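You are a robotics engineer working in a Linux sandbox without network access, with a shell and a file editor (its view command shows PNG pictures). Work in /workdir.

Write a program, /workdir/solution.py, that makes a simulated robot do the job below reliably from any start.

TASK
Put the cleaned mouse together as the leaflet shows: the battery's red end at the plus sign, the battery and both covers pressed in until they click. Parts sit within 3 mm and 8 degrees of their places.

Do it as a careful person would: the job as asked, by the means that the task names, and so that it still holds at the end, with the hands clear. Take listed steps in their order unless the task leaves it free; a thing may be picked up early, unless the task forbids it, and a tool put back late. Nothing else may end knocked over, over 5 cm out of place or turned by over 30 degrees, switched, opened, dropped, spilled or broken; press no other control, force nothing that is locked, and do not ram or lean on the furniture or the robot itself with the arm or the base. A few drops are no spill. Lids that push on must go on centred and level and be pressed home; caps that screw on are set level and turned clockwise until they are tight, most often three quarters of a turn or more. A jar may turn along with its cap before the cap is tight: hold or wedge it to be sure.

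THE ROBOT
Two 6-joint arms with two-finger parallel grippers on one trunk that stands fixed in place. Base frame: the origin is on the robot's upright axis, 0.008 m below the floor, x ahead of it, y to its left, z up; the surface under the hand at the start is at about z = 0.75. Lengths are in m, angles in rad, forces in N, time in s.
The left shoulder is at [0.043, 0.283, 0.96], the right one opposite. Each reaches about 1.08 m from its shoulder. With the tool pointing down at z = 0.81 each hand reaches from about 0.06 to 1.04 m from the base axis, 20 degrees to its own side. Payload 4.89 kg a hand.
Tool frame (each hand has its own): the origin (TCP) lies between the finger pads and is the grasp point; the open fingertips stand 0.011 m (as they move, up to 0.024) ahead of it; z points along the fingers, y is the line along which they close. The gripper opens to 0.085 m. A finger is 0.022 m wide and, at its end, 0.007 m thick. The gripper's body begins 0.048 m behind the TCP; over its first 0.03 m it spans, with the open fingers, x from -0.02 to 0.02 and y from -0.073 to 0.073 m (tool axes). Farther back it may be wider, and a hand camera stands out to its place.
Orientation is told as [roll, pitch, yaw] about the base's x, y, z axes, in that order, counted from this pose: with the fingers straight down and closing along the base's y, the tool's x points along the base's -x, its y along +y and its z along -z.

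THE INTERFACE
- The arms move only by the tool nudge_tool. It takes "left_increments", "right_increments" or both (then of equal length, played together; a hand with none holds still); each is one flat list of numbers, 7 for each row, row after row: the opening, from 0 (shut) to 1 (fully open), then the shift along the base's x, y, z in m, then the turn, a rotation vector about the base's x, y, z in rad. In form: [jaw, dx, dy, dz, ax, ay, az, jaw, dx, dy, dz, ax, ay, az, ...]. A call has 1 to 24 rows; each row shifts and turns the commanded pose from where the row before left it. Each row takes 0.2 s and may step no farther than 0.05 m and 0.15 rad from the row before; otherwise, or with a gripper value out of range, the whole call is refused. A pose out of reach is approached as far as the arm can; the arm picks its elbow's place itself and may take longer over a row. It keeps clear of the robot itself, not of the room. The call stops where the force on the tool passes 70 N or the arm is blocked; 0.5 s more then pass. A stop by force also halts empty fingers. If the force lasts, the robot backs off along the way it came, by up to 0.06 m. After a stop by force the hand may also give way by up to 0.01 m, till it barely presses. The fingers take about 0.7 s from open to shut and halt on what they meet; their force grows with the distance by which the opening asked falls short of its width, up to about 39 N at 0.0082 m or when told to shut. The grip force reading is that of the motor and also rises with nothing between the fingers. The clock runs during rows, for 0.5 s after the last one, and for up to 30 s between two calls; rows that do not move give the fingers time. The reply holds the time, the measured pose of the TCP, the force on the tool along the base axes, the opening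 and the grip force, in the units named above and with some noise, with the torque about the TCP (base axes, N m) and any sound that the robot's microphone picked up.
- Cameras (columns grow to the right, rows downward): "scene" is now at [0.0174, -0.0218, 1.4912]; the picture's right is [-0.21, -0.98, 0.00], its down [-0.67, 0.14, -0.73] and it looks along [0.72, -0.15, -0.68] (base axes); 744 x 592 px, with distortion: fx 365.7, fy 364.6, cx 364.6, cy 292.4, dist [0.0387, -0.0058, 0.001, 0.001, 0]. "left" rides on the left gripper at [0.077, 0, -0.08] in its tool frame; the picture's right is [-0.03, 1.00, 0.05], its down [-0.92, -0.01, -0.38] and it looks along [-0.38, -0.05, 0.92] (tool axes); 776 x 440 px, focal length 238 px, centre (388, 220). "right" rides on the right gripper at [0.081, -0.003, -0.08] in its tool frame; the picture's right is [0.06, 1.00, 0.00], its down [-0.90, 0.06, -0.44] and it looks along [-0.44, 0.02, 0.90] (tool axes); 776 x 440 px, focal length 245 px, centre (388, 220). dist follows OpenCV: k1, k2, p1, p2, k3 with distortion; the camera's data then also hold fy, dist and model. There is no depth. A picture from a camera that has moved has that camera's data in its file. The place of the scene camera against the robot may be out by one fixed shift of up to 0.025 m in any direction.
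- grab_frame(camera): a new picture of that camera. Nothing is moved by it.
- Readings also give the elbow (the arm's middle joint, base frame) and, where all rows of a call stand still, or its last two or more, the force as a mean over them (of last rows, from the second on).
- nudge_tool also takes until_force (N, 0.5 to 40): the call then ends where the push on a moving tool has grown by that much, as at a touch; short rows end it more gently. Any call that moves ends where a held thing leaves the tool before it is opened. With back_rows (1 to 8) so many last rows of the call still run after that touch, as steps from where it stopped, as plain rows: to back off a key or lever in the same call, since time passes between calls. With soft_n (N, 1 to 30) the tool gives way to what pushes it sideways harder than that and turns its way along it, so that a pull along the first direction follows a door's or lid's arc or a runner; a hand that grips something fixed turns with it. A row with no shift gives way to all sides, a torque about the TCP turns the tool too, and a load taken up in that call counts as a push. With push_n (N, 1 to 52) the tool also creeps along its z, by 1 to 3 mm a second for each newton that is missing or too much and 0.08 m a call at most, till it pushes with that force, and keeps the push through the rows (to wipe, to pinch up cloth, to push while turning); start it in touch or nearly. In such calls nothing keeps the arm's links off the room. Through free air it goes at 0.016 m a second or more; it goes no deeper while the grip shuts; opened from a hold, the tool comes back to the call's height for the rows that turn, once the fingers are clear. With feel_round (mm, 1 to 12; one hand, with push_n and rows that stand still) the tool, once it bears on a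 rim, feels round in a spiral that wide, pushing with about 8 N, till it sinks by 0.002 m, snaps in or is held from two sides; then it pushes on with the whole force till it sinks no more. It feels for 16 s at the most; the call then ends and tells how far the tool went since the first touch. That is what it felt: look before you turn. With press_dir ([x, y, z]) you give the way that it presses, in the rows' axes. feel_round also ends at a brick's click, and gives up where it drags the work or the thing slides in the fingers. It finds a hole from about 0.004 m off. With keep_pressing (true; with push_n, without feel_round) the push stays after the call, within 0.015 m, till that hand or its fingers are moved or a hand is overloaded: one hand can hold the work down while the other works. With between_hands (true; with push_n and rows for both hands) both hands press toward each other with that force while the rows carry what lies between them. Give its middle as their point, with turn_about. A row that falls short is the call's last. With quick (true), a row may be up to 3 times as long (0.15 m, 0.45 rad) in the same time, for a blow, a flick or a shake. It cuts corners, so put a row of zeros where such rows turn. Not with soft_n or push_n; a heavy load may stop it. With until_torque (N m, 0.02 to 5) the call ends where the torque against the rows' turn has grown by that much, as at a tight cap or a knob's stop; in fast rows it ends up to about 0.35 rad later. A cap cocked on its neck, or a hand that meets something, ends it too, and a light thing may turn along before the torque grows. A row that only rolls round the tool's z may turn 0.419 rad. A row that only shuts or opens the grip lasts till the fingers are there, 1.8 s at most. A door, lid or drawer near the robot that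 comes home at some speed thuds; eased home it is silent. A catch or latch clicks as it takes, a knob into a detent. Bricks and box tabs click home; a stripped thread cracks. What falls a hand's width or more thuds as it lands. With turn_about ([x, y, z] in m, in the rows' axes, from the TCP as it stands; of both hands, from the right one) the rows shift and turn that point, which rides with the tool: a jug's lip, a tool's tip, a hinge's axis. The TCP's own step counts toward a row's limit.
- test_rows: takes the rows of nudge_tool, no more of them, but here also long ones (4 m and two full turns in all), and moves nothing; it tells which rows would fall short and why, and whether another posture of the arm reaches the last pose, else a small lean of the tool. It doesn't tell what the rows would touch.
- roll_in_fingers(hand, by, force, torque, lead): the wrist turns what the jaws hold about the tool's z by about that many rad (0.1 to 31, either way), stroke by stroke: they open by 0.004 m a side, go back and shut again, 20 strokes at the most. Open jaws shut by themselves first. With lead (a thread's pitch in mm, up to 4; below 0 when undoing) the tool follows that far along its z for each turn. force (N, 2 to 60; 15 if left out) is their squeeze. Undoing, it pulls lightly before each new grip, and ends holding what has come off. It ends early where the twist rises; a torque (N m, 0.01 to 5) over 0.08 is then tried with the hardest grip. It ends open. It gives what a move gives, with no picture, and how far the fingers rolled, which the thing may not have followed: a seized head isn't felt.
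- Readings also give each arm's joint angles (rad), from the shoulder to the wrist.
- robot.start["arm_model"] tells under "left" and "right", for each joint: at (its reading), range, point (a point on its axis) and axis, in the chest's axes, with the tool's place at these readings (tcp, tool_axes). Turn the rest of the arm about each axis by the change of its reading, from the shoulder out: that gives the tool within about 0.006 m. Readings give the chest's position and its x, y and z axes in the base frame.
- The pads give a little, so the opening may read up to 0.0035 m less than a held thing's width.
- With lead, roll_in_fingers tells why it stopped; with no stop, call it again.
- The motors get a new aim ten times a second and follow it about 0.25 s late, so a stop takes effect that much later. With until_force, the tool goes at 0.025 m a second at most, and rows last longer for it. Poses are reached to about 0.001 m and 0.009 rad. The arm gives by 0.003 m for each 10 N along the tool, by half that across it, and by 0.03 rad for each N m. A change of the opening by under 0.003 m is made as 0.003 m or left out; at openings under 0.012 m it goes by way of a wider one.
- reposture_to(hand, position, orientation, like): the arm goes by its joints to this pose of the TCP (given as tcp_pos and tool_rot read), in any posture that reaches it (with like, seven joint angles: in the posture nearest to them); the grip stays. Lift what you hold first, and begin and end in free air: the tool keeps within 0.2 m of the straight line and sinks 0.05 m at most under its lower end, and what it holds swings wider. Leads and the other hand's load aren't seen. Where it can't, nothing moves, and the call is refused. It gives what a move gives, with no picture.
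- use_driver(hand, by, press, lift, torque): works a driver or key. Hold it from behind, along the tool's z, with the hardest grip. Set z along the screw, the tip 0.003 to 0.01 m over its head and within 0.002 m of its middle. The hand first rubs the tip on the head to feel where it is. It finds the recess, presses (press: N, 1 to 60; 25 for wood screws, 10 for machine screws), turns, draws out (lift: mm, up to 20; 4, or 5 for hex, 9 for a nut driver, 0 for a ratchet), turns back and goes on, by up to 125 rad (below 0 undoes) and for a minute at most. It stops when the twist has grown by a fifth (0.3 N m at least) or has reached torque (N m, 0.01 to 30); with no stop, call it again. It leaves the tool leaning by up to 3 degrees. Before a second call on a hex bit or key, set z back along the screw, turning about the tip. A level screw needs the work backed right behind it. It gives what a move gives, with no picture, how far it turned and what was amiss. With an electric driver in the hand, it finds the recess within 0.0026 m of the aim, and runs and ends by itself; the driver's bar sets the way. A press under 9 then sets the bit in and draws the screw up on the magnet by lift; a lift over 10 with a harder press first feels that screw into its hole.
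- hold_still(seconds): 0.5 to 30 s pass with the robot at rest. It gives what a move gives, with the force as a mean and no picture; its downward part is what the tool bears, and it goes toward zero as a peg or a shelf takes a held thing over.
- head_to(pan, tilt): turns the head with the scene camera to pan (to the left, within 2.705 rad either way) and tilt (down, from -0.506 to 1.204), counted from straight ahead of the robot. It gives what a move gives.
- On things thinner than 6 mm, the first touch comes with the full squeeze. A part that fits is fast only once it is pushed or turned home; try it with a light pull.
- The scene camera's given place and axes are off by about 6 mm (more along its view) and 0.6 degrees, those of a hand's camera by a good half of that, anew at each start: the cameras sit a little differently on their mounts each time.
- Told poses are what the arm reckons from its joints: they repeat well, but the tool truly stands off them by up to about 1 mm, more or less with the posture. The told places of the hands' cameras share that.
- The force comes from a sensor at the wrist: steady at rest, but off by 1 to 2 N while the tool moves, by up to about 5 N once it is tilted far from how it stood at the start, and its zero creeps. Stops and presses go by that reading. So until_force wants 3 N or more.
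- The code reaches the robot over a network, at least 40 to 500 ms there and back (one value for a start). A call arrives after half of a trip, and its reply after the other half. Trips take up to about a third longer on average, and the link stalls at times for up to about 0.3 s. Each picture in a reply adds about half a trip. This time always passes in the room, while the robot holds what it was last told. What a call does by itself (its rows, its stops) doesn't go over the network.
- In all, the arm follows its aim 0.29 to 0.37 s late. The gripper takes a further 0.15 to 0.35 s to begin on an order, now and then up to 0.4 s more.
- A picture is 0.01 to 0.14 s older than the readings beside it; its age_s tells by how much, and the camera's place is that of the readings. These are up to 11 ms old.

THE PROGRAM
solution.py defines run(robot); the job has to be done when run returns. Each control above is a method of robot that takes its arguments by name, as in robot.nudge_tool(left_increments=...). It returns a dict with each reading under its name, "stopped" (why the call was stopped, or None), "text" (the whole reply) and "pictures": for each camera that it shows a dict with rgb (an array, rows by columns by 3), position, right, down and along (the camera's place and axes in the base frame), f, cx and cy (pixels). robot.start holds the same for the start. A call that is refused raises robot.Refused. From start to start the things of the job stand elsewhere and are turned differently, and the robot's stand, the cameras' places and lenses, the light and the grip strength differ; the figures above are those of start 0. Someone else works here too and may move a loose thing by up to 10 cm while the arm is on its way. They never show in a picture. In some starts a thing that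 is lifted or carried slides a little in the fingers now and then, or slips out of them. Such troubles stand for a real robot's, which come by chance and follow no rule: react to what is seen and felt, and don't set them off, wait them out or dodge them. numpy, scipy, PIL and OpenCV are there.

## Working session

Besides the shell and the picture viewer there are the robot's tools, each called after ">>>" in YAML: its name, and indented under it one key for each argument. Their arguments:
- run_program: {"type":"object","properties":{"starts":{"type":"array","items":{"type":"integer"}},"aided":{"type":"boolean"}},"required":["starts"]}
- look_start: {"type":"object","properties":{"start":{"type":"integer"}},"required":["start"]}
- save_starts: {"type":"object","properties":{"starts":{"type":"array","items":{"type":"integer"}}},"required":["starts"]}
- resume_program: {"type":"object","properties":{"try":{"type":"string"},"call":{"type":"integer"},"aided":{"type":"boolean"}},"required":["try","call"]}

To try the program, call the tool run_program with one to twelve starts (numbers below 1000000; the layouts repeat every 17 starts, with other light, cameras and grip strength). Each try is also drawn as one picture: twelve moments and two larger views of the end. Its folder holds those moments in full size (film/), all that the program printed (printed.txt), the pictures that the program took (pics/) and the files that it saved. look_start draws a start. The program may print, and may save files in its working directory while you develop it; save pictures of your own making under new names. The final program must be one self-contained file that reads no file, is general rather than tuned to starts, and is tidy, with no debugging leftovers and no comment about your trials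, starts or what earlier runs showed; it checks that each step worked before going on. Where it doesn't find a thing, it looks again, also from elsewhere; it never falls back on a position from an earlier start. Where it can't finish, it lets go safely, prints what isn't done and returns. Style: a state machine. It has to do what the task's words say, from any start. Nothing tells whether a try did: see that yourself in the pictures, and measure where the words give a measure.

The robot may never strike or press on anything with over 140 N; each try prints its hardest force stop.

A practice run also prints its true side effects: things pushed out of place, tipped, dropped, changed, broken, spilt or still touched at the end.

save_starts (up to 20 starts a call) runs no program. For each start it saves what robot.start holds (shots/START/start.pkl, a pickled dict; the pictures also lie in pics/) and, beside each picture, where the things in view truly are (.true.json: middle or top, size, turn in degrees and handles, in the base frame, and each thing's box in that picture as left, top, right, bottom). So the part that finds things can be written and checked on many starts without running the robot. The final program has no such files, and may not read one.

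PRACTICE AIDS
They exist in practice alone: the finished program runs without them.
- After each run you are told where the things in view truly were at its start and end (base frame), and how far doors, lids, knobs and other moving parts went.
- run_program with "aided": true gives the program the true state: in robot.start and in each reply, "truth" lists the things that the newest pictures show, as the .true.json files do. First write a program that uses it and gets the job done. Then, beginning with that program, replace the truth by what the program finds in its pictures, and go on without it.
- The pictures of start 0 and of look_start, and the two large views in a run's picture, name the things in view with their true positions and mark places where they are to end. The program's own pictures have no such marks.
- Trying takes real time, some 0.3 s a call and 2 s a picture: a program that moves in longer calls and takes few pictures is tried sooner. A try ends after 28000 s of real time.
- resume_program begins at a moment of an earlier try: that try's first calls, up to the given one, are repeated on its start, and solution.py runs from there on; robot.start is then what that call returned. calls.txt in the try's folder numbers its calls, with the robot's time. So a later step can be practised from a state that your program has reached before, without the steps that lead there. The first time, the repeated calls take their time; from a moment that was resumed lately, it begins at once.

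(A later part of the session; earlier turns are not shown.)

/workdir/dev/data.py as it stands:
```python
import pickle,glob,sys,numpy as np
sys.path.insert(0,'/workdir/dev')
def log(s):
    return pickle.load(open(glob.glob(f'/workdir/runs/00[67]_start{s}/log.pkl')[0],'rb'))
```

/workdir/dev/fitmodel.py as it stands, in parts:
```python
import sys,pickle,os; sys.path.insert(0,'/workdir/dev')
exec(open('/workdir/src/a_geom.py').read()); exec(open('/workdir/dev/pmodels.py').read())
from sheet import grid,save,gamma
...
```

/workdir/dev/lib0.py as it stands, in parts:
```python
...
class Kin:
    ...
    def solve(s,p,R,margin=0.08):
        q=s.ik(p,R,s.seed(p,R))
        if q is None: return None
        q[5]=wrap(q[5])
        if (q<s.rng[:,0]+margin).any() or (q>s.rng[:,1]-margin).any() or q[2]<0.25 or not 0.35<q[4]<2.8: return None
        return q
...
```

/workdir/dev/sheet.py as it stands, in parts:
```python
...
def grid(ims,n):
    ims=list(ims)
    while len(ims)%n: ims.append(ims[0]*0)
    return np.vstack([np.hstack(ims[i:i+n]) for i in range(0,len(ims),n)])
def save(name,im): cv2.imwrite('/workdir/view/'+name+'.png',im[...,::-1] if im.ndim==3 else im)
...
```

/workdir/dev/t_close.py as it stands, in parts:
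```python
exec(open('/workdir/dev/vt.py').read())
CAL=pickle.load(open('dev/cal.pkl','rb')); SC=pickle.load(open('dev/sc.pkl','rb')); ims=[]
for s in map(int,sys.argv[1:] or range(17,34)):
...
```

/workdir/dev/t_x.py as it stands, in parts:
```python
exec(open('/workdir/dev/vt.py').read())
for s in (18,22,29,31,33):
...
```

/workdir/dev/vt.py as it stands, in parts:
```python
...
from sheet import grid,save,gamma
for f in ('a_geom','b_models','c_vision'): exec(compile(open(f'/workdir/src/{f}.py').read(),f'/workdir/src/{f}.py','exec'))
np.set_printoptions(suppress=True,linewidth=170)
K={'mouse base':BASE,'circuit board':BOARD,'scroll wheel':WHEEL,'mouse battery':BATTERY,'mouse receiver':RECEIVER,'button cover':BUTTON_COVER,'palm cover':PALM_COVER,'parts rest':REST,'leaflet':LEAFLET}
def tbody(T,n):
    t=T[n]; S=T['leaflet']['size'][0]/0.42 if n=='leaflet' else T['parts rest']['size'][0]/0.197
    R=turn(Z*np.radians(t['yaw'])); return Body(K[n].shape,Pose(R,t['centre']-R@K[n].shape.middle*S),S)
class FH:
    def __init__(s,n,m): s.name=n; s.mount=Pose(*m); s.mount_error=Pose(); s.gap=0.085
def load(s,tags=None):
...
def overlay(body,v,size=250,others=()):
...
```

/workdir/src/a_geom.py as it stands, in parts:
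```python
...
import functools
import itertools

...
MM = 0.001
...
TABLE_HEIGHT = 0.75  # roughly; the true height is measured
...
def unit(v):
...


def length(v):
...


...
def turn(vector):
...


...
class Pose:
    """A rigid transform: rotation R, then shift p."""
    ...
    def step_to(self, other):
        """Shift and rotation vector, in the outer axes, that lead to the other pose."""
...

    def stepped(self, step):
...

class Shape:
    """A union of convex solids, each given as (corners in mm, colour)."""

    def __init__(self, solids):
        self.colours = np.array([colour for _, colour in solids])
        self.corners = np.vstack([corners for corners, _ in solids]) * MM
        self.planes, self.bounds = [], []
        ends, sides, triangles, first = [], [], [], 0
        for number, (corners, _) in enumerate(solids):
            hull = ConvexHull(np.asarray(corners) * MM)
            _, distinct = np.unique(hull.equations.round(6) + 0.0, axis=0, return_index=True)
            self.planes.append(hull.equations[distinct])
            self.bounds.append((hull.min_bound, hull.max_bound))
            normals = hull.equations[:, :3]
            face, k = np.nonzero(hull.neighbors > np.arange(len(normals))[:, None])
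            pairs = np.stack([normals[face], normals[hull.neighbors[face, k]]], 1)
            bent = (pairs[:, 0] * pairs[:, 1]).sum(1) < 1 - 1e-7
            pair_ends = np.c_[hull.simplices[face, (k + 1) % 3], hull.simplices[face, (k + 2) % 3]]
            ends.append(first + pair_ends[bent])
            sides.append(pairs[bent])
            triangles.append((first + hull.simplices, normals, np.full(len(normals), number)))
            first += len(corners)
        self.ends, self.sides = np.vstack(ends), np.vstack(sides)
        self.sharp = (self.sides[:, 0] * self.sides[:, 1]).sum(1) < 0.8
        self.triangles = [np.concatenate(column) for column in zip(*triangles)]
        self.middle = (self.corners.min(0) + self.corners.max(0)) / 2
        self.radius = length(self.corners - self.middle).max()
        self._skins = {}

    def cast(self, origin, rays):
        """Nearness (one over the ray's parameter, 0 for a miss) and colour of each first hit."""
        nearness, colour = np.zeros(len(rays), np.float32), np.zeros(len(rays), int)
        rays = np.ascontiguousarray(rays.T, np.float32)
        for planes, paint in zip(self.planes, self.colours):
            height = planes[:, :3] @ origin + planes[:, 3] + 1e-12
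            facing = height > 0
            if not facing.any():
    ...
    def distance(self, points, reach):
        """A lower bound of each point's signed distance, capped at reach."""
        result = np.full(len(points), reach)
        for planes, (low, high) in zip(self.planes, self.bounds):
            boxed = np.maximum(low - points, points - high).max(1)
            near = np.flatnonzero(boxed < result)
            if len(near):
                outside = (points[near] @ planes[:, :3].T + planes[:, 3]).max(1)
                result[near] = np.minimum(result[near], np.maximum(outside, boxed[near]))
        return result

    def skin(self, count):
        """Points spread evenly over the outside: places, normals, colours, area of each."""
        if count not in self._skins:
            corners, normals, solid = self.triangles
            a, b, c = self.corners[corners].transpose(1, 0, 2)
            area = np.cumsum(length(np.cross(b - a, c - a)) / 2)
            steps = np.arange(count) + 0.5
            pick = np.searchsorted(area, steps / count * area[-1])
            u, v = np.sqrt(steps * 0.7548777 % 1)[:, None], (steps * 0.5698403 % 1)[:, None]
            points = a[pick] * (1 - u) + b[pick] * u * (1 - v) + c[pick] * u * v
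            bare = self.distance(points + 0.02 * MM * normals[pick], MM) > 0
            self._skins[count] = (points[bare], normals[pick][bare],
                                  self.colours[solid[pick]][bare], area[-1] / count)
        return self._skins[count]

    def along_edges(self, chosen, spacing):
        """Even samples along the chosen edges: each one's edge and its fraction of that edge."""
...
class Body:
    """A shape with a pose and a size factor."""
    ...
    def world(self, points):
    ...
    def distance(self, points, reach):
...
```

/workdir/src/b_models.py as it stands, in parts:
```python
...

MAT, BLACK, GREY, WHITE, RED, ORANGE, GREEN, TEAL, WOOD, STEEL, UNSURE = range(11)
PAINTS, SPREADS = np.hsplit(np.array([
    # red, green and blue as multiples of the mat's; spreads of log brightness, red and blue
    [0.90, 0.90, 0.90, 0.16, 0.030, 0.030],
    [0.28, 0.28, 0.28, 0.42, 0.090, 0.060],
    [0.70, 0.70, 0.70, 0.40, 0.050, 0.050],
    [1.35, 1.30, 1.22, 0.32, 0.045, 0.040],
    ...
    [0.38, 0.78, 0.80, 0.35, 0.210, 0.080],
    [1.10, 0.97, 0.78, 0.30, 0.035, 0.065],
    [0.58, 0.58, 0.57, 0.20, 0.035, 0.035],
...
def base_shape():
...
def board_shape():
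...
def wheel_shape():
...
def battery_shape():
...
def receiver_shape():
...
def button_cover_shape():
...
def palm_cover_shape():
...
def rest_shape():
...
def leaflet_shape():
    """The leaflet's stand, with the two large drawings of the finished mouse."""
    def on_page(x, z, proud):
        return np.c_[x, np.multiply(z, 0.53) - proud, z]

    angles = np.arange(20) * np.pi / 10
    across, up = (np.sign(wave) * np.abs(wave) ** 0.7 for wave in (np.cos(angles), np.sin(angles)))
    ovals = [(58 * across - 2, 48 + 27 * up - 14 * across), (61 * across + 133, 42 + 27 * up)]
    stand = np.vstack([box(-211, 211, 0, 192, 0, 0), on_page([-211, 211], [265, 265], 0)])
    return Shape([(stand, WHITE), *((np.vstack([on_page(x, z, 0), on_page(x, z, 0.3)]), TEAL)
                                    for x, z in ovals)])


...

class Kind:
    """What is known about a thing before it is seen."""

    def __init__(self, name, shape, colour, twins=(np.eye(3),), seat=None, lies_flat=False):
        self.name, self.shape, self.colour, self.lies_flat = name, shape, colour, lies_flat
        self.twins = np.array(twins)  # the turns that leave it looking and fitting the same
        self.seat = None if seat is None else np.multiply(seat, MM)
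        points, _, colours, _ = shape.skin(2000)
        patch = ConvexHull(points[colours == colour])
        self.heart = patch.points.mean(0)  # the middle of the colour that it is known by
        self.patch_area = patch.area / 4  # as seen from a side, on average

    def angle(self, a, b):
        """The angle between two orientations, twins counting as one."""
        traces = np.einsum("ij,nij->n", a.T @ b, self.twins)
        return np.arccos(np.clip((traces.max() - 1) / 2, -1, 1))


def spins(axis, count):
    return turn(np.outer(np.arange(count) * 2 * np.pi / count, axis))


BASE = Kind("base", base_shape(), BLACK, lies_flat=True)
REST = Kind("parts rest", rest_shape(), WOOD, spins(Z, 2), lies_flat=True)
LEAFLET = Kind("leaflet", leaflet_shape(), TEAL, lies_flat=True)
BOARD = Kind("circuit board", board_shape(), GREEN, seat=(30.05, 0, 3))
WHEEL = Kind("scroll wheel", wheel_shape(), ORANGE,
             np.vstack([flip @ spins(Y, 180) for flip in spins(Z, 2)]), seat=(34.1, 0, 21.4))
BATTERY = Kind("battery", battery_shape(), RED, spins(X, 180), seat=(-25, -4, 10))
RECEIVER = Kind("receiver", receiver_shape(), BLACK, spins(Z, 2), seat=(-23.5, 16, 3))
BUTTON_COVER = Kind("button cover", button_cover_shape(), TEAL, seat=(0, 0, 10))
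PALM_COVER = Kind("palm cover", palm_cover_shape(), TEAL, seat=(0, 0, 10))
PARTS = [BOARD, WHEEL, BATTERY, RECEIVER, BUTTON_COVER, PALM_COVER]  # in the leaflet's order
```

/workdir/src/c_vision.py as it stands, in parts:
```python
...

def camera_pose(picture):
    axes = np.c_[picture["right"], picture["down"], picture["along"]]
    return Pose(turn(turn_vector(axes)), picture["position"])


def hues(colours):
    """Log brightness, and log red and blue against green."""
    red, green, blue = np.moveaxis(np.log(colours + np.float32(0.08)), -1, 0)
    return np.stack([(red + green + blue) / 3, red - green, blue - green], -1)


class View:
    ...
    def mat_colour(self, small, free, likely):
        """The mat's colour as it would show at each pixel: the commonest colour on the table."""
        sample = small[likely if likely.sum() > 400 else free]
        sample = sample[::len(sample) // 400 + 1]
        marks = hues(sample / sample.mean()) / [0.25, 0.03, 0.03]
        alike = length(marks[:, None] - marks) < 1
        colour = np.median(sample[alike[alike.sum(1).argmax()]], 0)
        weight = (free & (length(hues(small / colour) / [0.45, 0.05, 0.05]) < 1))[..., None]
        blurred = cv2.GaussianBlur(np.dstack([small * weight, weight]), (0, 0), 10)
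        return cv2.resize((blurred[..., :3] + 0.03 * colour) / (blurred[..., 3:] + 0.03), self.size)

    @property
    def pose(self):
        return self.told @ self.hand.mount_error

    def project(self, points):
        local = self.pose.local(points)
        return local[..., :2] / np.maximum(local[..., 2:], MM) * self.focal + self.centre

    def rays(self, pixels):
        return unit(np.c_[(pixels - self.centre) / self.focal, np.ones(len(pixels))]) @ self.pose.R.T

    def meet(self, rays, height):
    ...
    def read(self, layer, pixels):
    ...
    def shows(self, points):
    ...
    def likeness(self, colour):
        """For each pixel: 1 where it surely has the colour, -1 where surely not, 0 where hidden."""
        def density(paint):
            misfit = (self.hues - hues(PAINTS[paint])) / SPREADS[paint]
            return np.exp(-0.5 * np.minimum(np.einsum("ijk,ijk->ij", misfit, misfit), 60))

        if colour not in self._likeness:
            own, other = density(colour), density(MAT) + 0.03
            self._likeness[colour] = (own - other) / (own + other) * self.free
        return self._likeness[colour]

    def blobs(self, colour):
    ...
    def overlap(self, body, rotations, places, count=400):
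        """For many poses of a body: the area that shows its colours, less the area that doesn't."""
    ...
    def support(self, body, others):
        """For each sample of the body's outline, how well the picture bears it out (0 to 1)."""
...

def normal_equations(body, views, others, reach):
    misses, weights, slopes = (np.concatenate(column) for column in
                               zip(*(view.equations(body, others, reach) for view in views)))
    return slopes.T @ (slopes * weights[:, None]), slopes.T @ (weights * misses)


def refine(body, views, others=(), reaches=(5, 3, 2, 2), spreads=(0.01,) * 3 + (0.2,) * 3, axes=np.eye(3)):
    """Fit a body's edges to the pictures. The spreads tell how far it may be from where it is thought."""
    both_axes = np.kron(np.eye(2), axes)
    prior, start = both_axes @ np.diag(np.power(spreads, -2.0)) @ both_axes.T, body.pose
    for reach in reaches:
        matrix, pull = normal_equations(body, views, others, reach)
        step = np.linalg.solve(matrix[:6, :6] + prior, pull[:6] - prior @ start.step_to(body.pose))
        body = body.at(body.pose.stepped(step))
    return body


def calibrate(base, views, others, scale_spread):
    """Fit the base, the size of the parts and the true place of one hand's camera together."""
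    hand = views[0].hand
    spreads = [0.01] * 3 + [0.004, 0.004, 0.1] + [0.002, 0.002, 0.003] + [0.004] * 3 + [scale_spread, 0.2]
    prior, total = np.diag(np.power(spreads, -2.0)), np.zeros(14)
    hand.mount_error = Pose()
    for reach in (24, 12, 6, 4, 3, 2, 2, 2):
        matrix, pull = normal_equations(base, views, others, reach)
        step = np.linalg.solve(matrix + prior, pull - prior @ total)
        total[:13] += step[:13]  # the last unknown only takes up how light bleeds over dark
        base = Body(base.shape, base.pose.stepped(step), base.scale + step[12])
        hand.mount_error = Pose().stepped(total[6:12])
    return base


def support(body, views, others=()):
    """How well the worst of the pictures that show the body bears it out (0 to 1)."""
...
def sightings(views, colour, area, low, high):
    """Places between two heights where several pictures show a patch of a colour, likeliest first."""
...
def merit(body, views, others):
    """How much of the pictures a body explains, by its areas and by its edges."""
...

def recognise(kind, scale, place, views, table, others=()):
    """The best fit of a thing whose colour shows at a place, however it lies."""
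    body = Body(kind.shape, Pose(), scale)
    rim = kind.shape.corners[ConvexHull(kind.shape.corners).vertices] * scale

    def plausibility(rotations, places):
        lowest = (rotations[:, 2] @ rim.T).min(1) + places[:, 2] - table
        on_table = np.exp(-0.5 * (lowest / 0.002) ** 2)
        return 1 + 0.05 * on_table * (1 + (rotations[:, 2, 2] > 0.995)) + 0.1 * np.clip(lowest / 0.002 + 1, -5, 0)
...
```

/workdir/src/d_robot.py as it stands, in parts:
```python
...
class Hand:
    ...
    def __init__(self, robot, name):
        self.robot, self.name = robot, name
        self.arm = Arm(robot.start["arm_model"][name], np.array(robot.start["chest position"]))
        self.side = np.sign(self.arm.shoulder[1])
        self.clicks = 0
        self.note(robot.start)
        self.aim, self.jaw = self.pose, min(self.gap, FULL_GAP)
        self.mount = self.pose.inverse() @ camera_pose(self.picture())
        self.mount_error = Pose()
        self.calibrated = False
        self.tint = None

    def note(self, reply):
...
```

```bash
cd /workdir && export OMP_NUM_THREADS=1 OPENBLAS_NUM_THREADS=1 && python3 - <<'E'
import re
s=open('src/a_geom.py').read()
s=s.replace('''    def __init__(self, solids):
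        self.colours''','''    def __init__(self, solids):
        self.solids = solids
        self.colours''')
s=s.replace('''        self._skins = {}
''','''        self._skins = {}

    @functools.cached_property
    def wire(self):
        """The corners, and points along the sharp edges."""
        edge, part = self.along_edges(self.sharp, 2 * MM)
        start, end = self.corners[self.ends[edge].T]
        return np.vstack([self.corners, start + (end - start) * part[:, None]])
''')
s=s.replace('''        return result


def cast(bodies''','''        return result

    def clearance(self, others, reach):
        """The gap to the nearest of other bodies, capped at reach; below zero where they overlap."""
        gap, corners = reach, self.corners
        for other in others:
            low = np.maximum(corners.min(0), other.corners.min(0)) - reach
            high = np.minimum(corners.max(0), other.corners.max(0)) + reach
            for a, b in ((self, other), (other, self)) if (low < high).all() else ():
                points = a.world(a.shape.wire)
                points = points[((points > low) & (points < high)).all(1)]
                gap = b.distance(points, reach).min(initial=gap)
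        return gap


def cast(bodies''')
s=s.replace('''    @property
    def corners(self):
        return self.world(self.shape.corners)
''','''    @functools.cached_property
    def corners(self):
        return self.world(self.shape.corners)

    @property
    def bottom(self):
        return self.corners[:, 2].min()

    @property
    def top(self):
        return self.corners[:, 2].max()
''')
open('src/a_geom.py','w').write(s)

s=open('src/b_models.py').read()
s=s.replace("TEAL, WOOD, STEEL, UNSURE = range(11)","TEAL, INK, WOOD, STEEL, UNSURE = range(12)").replace("    [1.10, 0.97","    [0.26, 0.53, 0.52, 0.25, 0.160, 0.080],\n    [1.10, 0.97")
s=s.replace('''    return Shape([(stand, WHITE), *((np.vstack([on_page(x, z, 0), on_page(x, z, 0.3)]), TEAL)
                                    for x, z in ovals)])''','''    drawings = [np.vstack([on_page(x, z, 0), on_page(x, z, 0.3)]) for x, z in ovals]
    return Shape([(stand, WHITE), *zip(drawings, (INK, TEAL))])''')
s=s[:s.index("class Kind:")]+'''def spins(axis, count):
    return turn(np.outer(np.arange(count) * 2 * np.pi / count, axis))


class Pinch(typing.NamedTuple):
    """A way to take a thing: where, along which axis, how wide it is there, how deep the tips go."""
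    point: tuple
    axis: np.ndarray
    width: float
    depths: tuple
    cost: float = 0.0


class Kind:
    """What is known about a thing before it is seen."""

    def __init__(self, name, shape, colour, pinches=(), seat=(0, 0, 0), round_about=None,
                 reversible=False, lies_flat=False, lead=0.0, press=None):
        self.name, self.shape, self.colour, self.pinches = name, shape, colour, pinches
        self.seat, self.lead, self.press = np.multiply(seat, MM), lead * MM, press
        self.round_about, self.reversible, self.lies_flat = round_about, reversible, lies_flat
        points, normals, colours, _ = shape.skin(3000)
        patch = points[(colours == colour) & (normals[:, 2] > (0 if lies_flat else -2))]
        self.heart = patch.mean(0)  # the middle of the colour that it is known by
        self.patch_area = ConvexHull(patch, qhull_options="QJ").area / 4

    @functools.lru_cache(maxsize=None)
    def twins(self, count=180):
        """The turns that leave it looking and fitting the same."""
        rolls = spins(Z, 1) if self.round_about is None else spins(self.round_about, count)
        return np.vstack([flip @ rolls for flip in spins(Z, 2 if self.reversible else 1)])

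    def nearest_twin(self, rotation, wanted):
        return rotation @ self.twins()[np.einsum("ij,nij->n", rotation.T @ wanted, self.twins()).argmax()]

    def angle(self, a, b):
        """The angle between two orientations, twins counting as one."""
        return np.arccos(np.clip(((self.nearest_twin(a, b) * b).sum() - 1) / 2, -1, 1))

    def uprightest(self, pose):
        return Pose(self.nearest_twin(pose.R, np.outer(Z, Z) + 1e-3 * pose.R), pose.p)


class Press(typing.NamedTuple):
    """How a part is pressed home: the fingertips' middle over it, their opening, whether it clicks."""
    point: tuple
    gap: float
    clicks: bool


REST = Kind("parts rest", rest_shape(), WOOD, reversible=True, lies_flat=True)
LEAFLET = Kind("leaflet", leaflet_shape(), INK, lies_flat=True)
BASE = Kind("base", base_shape(), BLACK, lies_flat=True, pinches=[
    Pinch((0, 0, 6.5), Y, 58.3, (4.5, 3)), Pinch((-15, 0, 6.5), Y, 58, (4.5,), 1),
    Pinch((15, 0, 6.5), Y, 58, (4.5,), 1)])
BOARD = Kind("circuit board", board_shape(), GREEN, seat=(30.05, 0, 3), lead=11, pinches=[
    Pinch((4.05, 0, 17), Y, 18.4, (5.5, 3)), Pinch((4.05, 0, 17), X, 9, (5.5, 3), 0.5),
    Pinch((0, 0, 2), Y, 36, (4, 1.3), 2), Pinch((0, 0, 2), X, 34, (4, 1.3), 2)])
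WHEEL = Kind("scroll wheel", wheel_shape(), ORANGE, seat=(34.1, 0, 21.4), lead=8, round_about=Y,
             reversible=True, pinches=[
    Pinch((0, 0, 7), Y, 7, (2.7,)), Pinch((0, 0, 0), X, 22, (4.5, 3), 0.5),
    Pinch((0, 0, 0), Y, 19, (4,), 2)])
BATTERY = Kind("battery", battery_shape(), RED, seat=(-25, -4, 10), lead=12, round_about=X,
               press=Press((0, 0), 0, True), pinches=[
    Pinch((0, 0, 0), Y, 14, (4, 2.5)), Pinch((-13, 0, 0), Y, 14, (4,), 1.5),
    Pinch((13, 0, 0), Y, 14, (4,), 1.5), Pinch((0, 0, 0), X, 50, (5, 3.5), 2)])
RECEIVER = Kind("receiver", receiver_shape(), BLACK, seat=(-23.5, 16, 3), lead=10, reversible=True,
                press=Press((0, 0), 0, False), pinches=[
    Pinch((0, 0, 16.2), Y, 6.4, (3.5, 2)), Pinch((0, 0, 16.2), X, 14.2, (3.5, 2, 1), 0.3)])
BUTTON_COVER = Kind("button cover", button_cover_shape(), TEAL, seat=(0, 0, 10), lead=9,
                    press=Press((39, 0), 16, True), pinches=[
    Pinch((15, 0, 4.5), Y, 57.4, (3.2, 1.5)), Pinch((32, 0, 7.5), X, 51.8, (5, 2), 2)])
PALM_COVER = Kind("palm cover", palm_cover_shape(), TEAL, seat=(0, 0, 10), lead=9,
                  press=Press((-33, 0), 0, True), pinches=[
    Pinch((-8, 0, 4.5), Y, 57.5, (3.2, 1.5)), Pinch((-26.1, 0, 7.5), X, 63.7, (5, 2), 2)])
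PARTS = [BOARD, WHEEL, BATTERY, RECEIVER, BUTTON_COVER, PALM_COVER]  # in the leaflet's order


@functools.lru_cache(maxsize=None)
def base_with(parts):
    """The base as it looks with some parts in their seats."""
    solids = [(corners + part.seat / MM, colour) for part in (BASE, *parts)
              for corners, colour in part.shape.solids]
    return Kind(BASE.name, Shape(solids), TEAL if BUTTON_COVER in parts else BLACK, lies_flat=True)


'''
open('src/b_models.py','w').write(s)

s=open('src/c_vision.py').read()
s=s.replace("np.log(colours + np.float32(0.08))","np.log(np.maximum(colours, np.float32(0.22)) + np.float32(0.08))")
a=s.index("        sample = small[likely"); b=s.index("        weight = (free &")
s=s[:a]+'''        sample = small[likely if likely.sum() > 400 else free]
        if len(self.hand.tints) >= 3:
            off = length(unit(sample) - np.median(self.hand.tints, 0))
            sample = sample[off < max(0.025, np.percentile(off, 5) + 1e-6)]
        sample = sample[::len(sample) // 400 + 1]
        marks = hues(sample / sample.mean()) / [0.25, 0.03, 0.03]
        alike = length(marks[:, None] - marks) < 1
        colour = np.median(sample[alike[alike.sum(1).argmax()]], 0)
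        self.hand.tints.append(unit(colour))
'''+s[b:]
s=s.replace('''        def density(paint):
            misfit = (self.hues - hues(PAINTS[paint])) / SPREADS[paint]
''','''        def density(paint, glare=0.0):
            sheen, narrowing = np.float32(1.2 * glare), np.float32([1, 1 - glare, 1 - glare])
            misfit = (self.hues - hues(PAINTS[paint] * (1 - glare) + sheen)) / (SPREADS[paint] * narrowing ** 2)
''').replace('''            own, other = density(colour), density(MAT) + 0.03
''','''            own, other = density(colour), density(MAT) + 0.03
            if colour in (RED, ORANGE, GREEN, TEAL):
                own += 0.5 * density(colour, glare=0.35)
''')
a=s.index("def refine("); b=s.index("def calibrate(")
s=s[:a]+'''def refine(body, views, others, spreads=ANYHOW, reaches=(6, 4, 3, 2), axes=np.eye(3), growth=1e-6):
    """Fit a body's edges to the pictures. The spreads tell how far it may be from where it is thought."""
    both_axes, free = np.kron(np.eye(2), axes), [0, 1, 2, 3, 4, 5, 12]
    prior, start = np.diag(np.power([*spreads, growth], -2.0)), body
    prior[:6, :6] = both_axes @ prior[:6, :6] @ both_axes.T
    for reach in reaches:
        matrix, pull = normal_equations(body, views, others, reach)
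        strayed = np.r_[start.pose.step_to(body.pose), body.scale - start.scale]
        step = np.linalg.solve(matrix[np.ix_(free, free)] + prior, pull[free] - prior @ strayed)
        body = Body(body.shape, body.pose.stepped(step), body.scale + step[6])
    return body


'''+s[b:]
s=s.replace('''def camera_pose(''','''# How far a fit may stray from its first guess: three shifts and three turns.
ANYHOW = (0.01, 0.01, 0.01, 0.2, 0.2, 0.2)
LEVEL = (0.01, 0.01, 0.01, 0.003, 0.003, 0.2)
SLIDING = (0.003, 0.003, 0.00003, 0.001, 0.001, 0.05)


def camera_pose(''')
s=s.replace("def recognise(kind, scale, place, views, table, others=()):","def recognise(kind, scale, place, views, table, others, growth):")
s=s.replace('''views, others,
                   (7, 5, 3, 2)) for k in distinct''','''views, others,
                   LEVEL if kind.lies_flat else ANYHOW, (8, 6, 4, 3, 2), growth=growth)
            for k in distinct''')
open('src/c_vision.py','w').write(s)

s=open('src/d_robot.py').read()
s=s.replace('''        self.calibrated = False
        self.tint = None
''','''        self.tints = []
''')
open('src/d_robot.py','w').write(s)
E
sed -i 's/^import itertools/import itertools\nimport typing/' src/a_geom.py
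cat > src/e_scene.py <<'E'
# ---------------------------------------------------------------------------------------------
# What is where
# ---------------------------------------------------------------------------------------------

class Scene:
    """The table and the things on it, as last seen. Parts in their seats ride with the base."""

    def __init__(self):
        self.table, self.scale, self.measured = TABLE_HEIGHT, 1.0, False
        self.things = {}
        self.seated = ()
        self.mat = np.zeros((0, 3))

    def others(self, *kinds):
        return [body for kind, body in self.things.items() if kind not in kinds]

    def seat(self, kind):
        """A part as it would sit in the base."""
        return Body(kind.shape, self.things[BASE].pose @ Pose(p=kind.seat * self.scale), self.scale)

    def set_seated(self, kind, seated):
        self.seated = tuple(part for part in PARTS if (seated if part is kind else part in self.seated))
        self.things[BASE] = Body(base_with(self.seated).shape, self.things[BASE].pose, self.scale)
        if seated:
            self.things.pop(kind, None)
        else:
            self.things[kind] = self.seat(kind)

    def places(self, kind, views):
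        """Where the pictures show a thing's colour, other than on the other things."""
        looks = base_with(self.seated) if kind is BASE else kind
        slack = 0.005 if self.measured else 0.04
        low, high = (looks.heart[2] - 0.01, looks.heart[2] + 0.01) if kind.lies_flat else (0, 0.04)
        places = sightings(views, looks.colour, looks.patch_area * self.scale ** 2,
                           self.table + low - slack, self.table + high + slack)
        rivals = [body for other, body in self.things.items() if other is not kind and
                  (other is LEAFLET or kind is RECEIVER or other.colour == looks.colour or
                   (other is BASE and looks.colour in body.shape.colours))]
        return [place for place in places if all(body.distance(place[None], 0.01) > 2.5 * MM for body in rivals)]

    def find(self, kind, views, held=()):
        """The best fit of a thing in the pictures, the pictures used, and how well they bear it out."""
        looks = base_with(self.seated) if kind is BASE else kind
        others = [*self.others(kind), *held]
        growth = 0.05 if kind is LEAFLET or not self.measured else 1e-6
        fits = []
        for place in self.places(kind, views)[:4]:
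            near = sorted((view for view in views if view.shows(place)), key=lambda v: length(v.pose.p - place))
            near = [view for view in near if self.measured or view.hand is near[0].hand][:4]
            if near:
                body = recognise(looks, self.scale, place, near, self.table, others, growth)
                fits.append((merit(body, near, others) * (1 if len(near) > 1 else 0.8), body, near))
        if not fits:
            return None, [], 0.0
        _, body, near = max(fits, key=lambda fit: fit[0])
        return body, near, support(body, near, others)

    def map_mat(self, views):
        """Points of the mat that are well inside its edge: the grey stretch that the base stands on."""
        cells = np.stack(np.meshgrid(np.arange(0.4, 1.1, 0.01), np.arange(-0.8, 0.8, 0.01), self.table), -1)[:, :, 0]
        shown = [view.shows(cells) for view in views]
        plain = [view.read(view.likeness(WOOD), view.project(cells)) < 0 for view in views]
        grey = sum(a & b for a, b in zip(shown, plain)) > 0.6 * sum(shown)
        patches = ndimage.label(ndimage.binary_erosion(grey))[0]
        beside_base = patches[(length(cells - self.things[BASE].middle) < 0.08) & (patches > 0)]
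        mat = ndimage.binary_fill_holes(patches == np.bincount(beside_base, minlength=2)[1:].argmax() + 1)
        self.mat = cells[ndimage.binary_erosion(mat, iterations=3)]


E
sed -i "s/('a_geom','b_models','c_vision')/('a_geom','b_models','c_vision','d_robot','e_scene')/; s/s.gap=0.085/s.gap=0.085; s.tints=[]/" dev/vt.py
cat > dev/t_survey.py <<'E'
exec(open('/workdir/dev/vt.py').read())
CAL=pickle.load(open('dev/cal.pkl','rb')); SC=pickle.load(open('dev/sc.pkl','rb')); ims=[]; maps=[]; N={k:n for n,k in K.items()}
for s in map(int,sys.argv[1:] or range(17,34)):
    H,VS=load(s,['survey']); sc=Scene(); t=time.time(); line=''
    def go(k):
        global line
        b,vs,sup=sc.find(k,VS); b0=tbody(VS[-1].T,N[k])
        if b is None: print(s,k.name,'NONE'); return
        sc.things[k]=b; a=np.degrees(k.angle(b.pose.R,b0.pose.R)); e=length(b.middle-b0.middle) if k is not LEAFLET else length(b.pose.p-b0.pose.p)
        line+='%s %.0f/%.0f/%.2f%s '%(k.name[:4],e*1000,a,sup,'' if sc.measured else '/%.2f'%(b.scale/b0.scale))
        if e>0.015 or a>12: print(s,k.name,'<<<<',len(vs)); ims.extend(overlay(b,v,170) for v in vs[:3])
    go(LEAFLET); go(BASE)
    for h in H.values(): h.mount_error=Pose().stepped(CAL[s,h.name])
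    sc.table=SC['z',s]; sc.scale=SC[s]; sc.measured=True
    for k in (LEAFLET,BASE,REST,BUTTON_COVER,PALM_COVER,BOARD,BATTERY,WHEEL,RECEIVER): go(k)
    sc.map_mat(VS); im=np.zeros((140,320,3),np.uint8)
    for p in sc.mat: cv2.circle(im,(int(160-p[1]*200),int((1.1-p[0])*200)),1,(90,90,90),-1)
    for b in sc.things.values(): cv2.fillConvexPoly(im,cv2.convexHull(np.c_[160-b.corners[:,1]*200,(1.1-b.corners[:,0])*200].astype(np.int32)),(255,200,0))
    im[0]=im[:,0]=255; maps.append(im)
    print(s,line,'%.0fs'%(time.time()-t),flush=True)
if ims: save('a',grid(ims,9))
save('b',grid(maps,4))
E
time python3 dev/t_survey.py
```

```text
17 leaf 3/0/0.63/0.99 base 7/0/0.93/1.00 leaf 5/0/0.58 base 2/0/0.77 part 1/0/0.58 butt 2/1/0.95 palm 1/2/0.72 circ 1/1/0.86 batt 1/2/0.77 scro 3/3/0.79 rece 2/2/0.84  13s
18 leaf 6/1/0.63/1.00 base 5/0/0.88/0.99 leaf 4/0/0.31 base 2/1/0.56 part 1/0/0.67 butt 4/1/0.57 palm 2/2/0.70 circ 1/1/0.86 batt 1/1/0.88 scro 1/3/0.89 rece 1/2/0.88  11s
19 leaf 6/1/0.62/0.99 base 2/0/0.88/1.00 leaf 4/0/0.37 base 2/1/0.27 part 4/0/0.43 butt 1/1/0.96 palm 1/1/0.90 circ 3/1/0.46 batt 1/1/0.60 scro 1/4/0.51 rece 4/4/0.54  13s
20 circuit board <<<< 4
20 battery <<<< 4
20 leaf 2/1/0.68/1.00 base 7/1/0.83/1.00 leaf 3/1/0.06 base 3/1/0.30 part 1/0/0.54 butt 5/5/0.22 palm 6/3/0.26 circ 1/43/0.61 batt 0/32/0.91 scro 2/4/0.13 rece 2/2/0.43  13s
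21 leaf 7/0/0.69/0.99 base 4/0/0.90/0.99 leaf 6/0/0.58 base 3/1/0.78 part 3/1/0.58 butt 3/2/0.67 palm 1/0/0.85 circ 4/1/0.85 batt 3/0/0.87 scro 4/1/0.69 rece 3/2/0.83  14s
22 leaf 8/0/0.59/0.99 base 6/0/0.87/1.00 leaf 6/0/0.48 base 0/0/0.85 part 1/0/0.62 butt 1/0/0.85 palm 1/1/0.96 circ 1/1/0.80 batt 1/1/0.85 scro 0/0/0.79 rece 0/3/0.87  11s
23 base <<<< 4
23 leaflet <<<< 3
23 button cover <<<< 4
23 palm cover <<<< 4
23 scroll wheel <<<< 4
23 receiver <<<< 4
23 leaf 6/0/0.66/0.99 base 8/180/0.70/0.99 leaf 117/103/0.12 base 2/0/0.16 part 1/1/0.23 butt 187/169/0.87 palm 176/84/0.19 circ 1/1/0.84 batt 2/3/0.15 scro 3/18/0.35 rece 4/113/0.45  13s
24 leaf 5/1/0.55/0.99 base 3/0/0.71/0.99 leaf 4/0/0.60 base 2/0/0.66 part 2/0/0.62 butt 1/0/0.44 palm 1/2/0.73 circ 2/1/0.77 batt 3/1/0.57 scro 2/1/0.69 rece 3/2/0.78  13s
25 leaf 6/1/0.61/0.99 base 7/0/0.84/1.00 leaf 7/0/0.53 base 1/0/0.93 part 3/1/0.73 butt 1/1/0.95 palm 0/2/0.50 circ 3/1/0.68 batt 2/2/0.71 scro 4/1/0.35 rece 5/1/0.34  13s
26 battery <<<< 4
26 leaf 4/0/0.65/0.99 base 3/1/0.66/1.00 leaf 4/0/0.65 base 1/1/0.77 part 0/0/0.82 butt 1/2/0.89 palm 2/2/0.88 circ 1/4/0.39 batt 1/15/0.93 scro 1/5/0.51 rece 1/3/0.87  15s
27 base <<<< 4
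27 leaf 7/0/0.60/0.99 base 11/176/0.39/0.95 leaf 2/0/0.46 base 1/1/0.63 part 2/0/0.57 butt 1/1/0.77 palm 1/1/0.91 circ 2/1/0.89 batt 1/2/0.77 scro 1/6/0.54 rece 0/4/0.81  13s
28 button cover <<<< 4
28 leaf 7/0/0.61/0.99 base 4/0/0.92/1.00 leaf 3/0/0.63 base 1/0/0.78 part 1/1/0.84 butt 269/168/0.92 palm 1/0/0.91 circ 1/0/0.91 batt 1/1/0.92 scro 1/1/0.77 rece 1/1/0.96  12s
29 leaf 6/0/0.58/1.00 base 3/0/0.87/0.99 leaf 4/0/0.47 base 1/1/0.85 part 1/0/0.70 butt 1/0/0.92 palm 1/2/0.96 circ 1/1/0.77 batt 1/2/0.93 scro 2/4/0.74 rece 2/2/0.95  12s
30 leaf 11/1/0.66/0.99 base 9/1/0.79/1.00 leaf 4/0/0.59 base 1/0/0.80 part 2/0/0.60 butt 2/1/0.88 palm 2/1/0.93 circ 1/0/0.76 batt 2/1/0.77 scro 3/9/0.75 rece 2/1/0.79  14s
31 leaflet <<<< 4
31 leaflet <<<< 4
31 leaf 169/90/0.16/1.06 base 10/1/0.90/0.99 leaf 163/130/0.09 base 1/1/0.85 part 2/0/0.40 butt 1/1/0.90 palm 2/5/0.95 circ 2/1/0.83 batt 2/3/0.63 scro 2/2/0.85 rece 1/1/0.77  15s
32 leaf 4/0/0.63/0.99 base 4/0/0.64/1.00 leaf 4/0/0.37 base 3/1/0.81 part 1/0/0.81 butt 3/0/0.75 palm 4/1/0.68 circ 1/1/0.93 batt 3/1/0.73 scro 3/4/0.74 rece 1/2/0.91  12s
33 circuit board <<<< 4
33 leaf 9/0/0.69/0.99 base 1/1/0.36/0.97 leaf 3/0/0.45 base 2/1/0.48 part 3/0/0.41 butt 1/1/0.47 palm 2/4/0.44 circ 13/117/0.26 batt 2/1/0.53 scro 1/5/0.42 rece 2/1/0.48  11s
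real	3m43.948s
user	3m43.043s
sys	0m1.067s
```

```bash
cd /workdir; ls; wc -l src/*.py dev/*.py
```

```text
dev
pics
runs
shots
solution.py
src
start0
view
  249 src/a_geom.py
  256 src/b_models.py
  315 src/c_vision.py
  154 src/d_robot.py
   69 src/e_scene.py
   47 dev/cal0.py
    4 dev/data.py
   17 dev/ex1.py
   21 dev/ex2.py
   28 dev/ex3.py
   50 dev/ex4.py
   14 dev/fitfinger.py
   81 dev/fitmodel.py
   94 dev/lib0.py
   68 dev/pmodels.py
   80 dev/refit.py
   17 dev/sheet.py
   56 dev/stats0.py
   12 dev/t_cal.py
   15 dev/t_close.py
   10 dev/t_ov.py
   22 dev/t_survey.py
    6 dev/t_x.py
   13 dev/truths.py
   25 dev/vt.py
 1723 total
```

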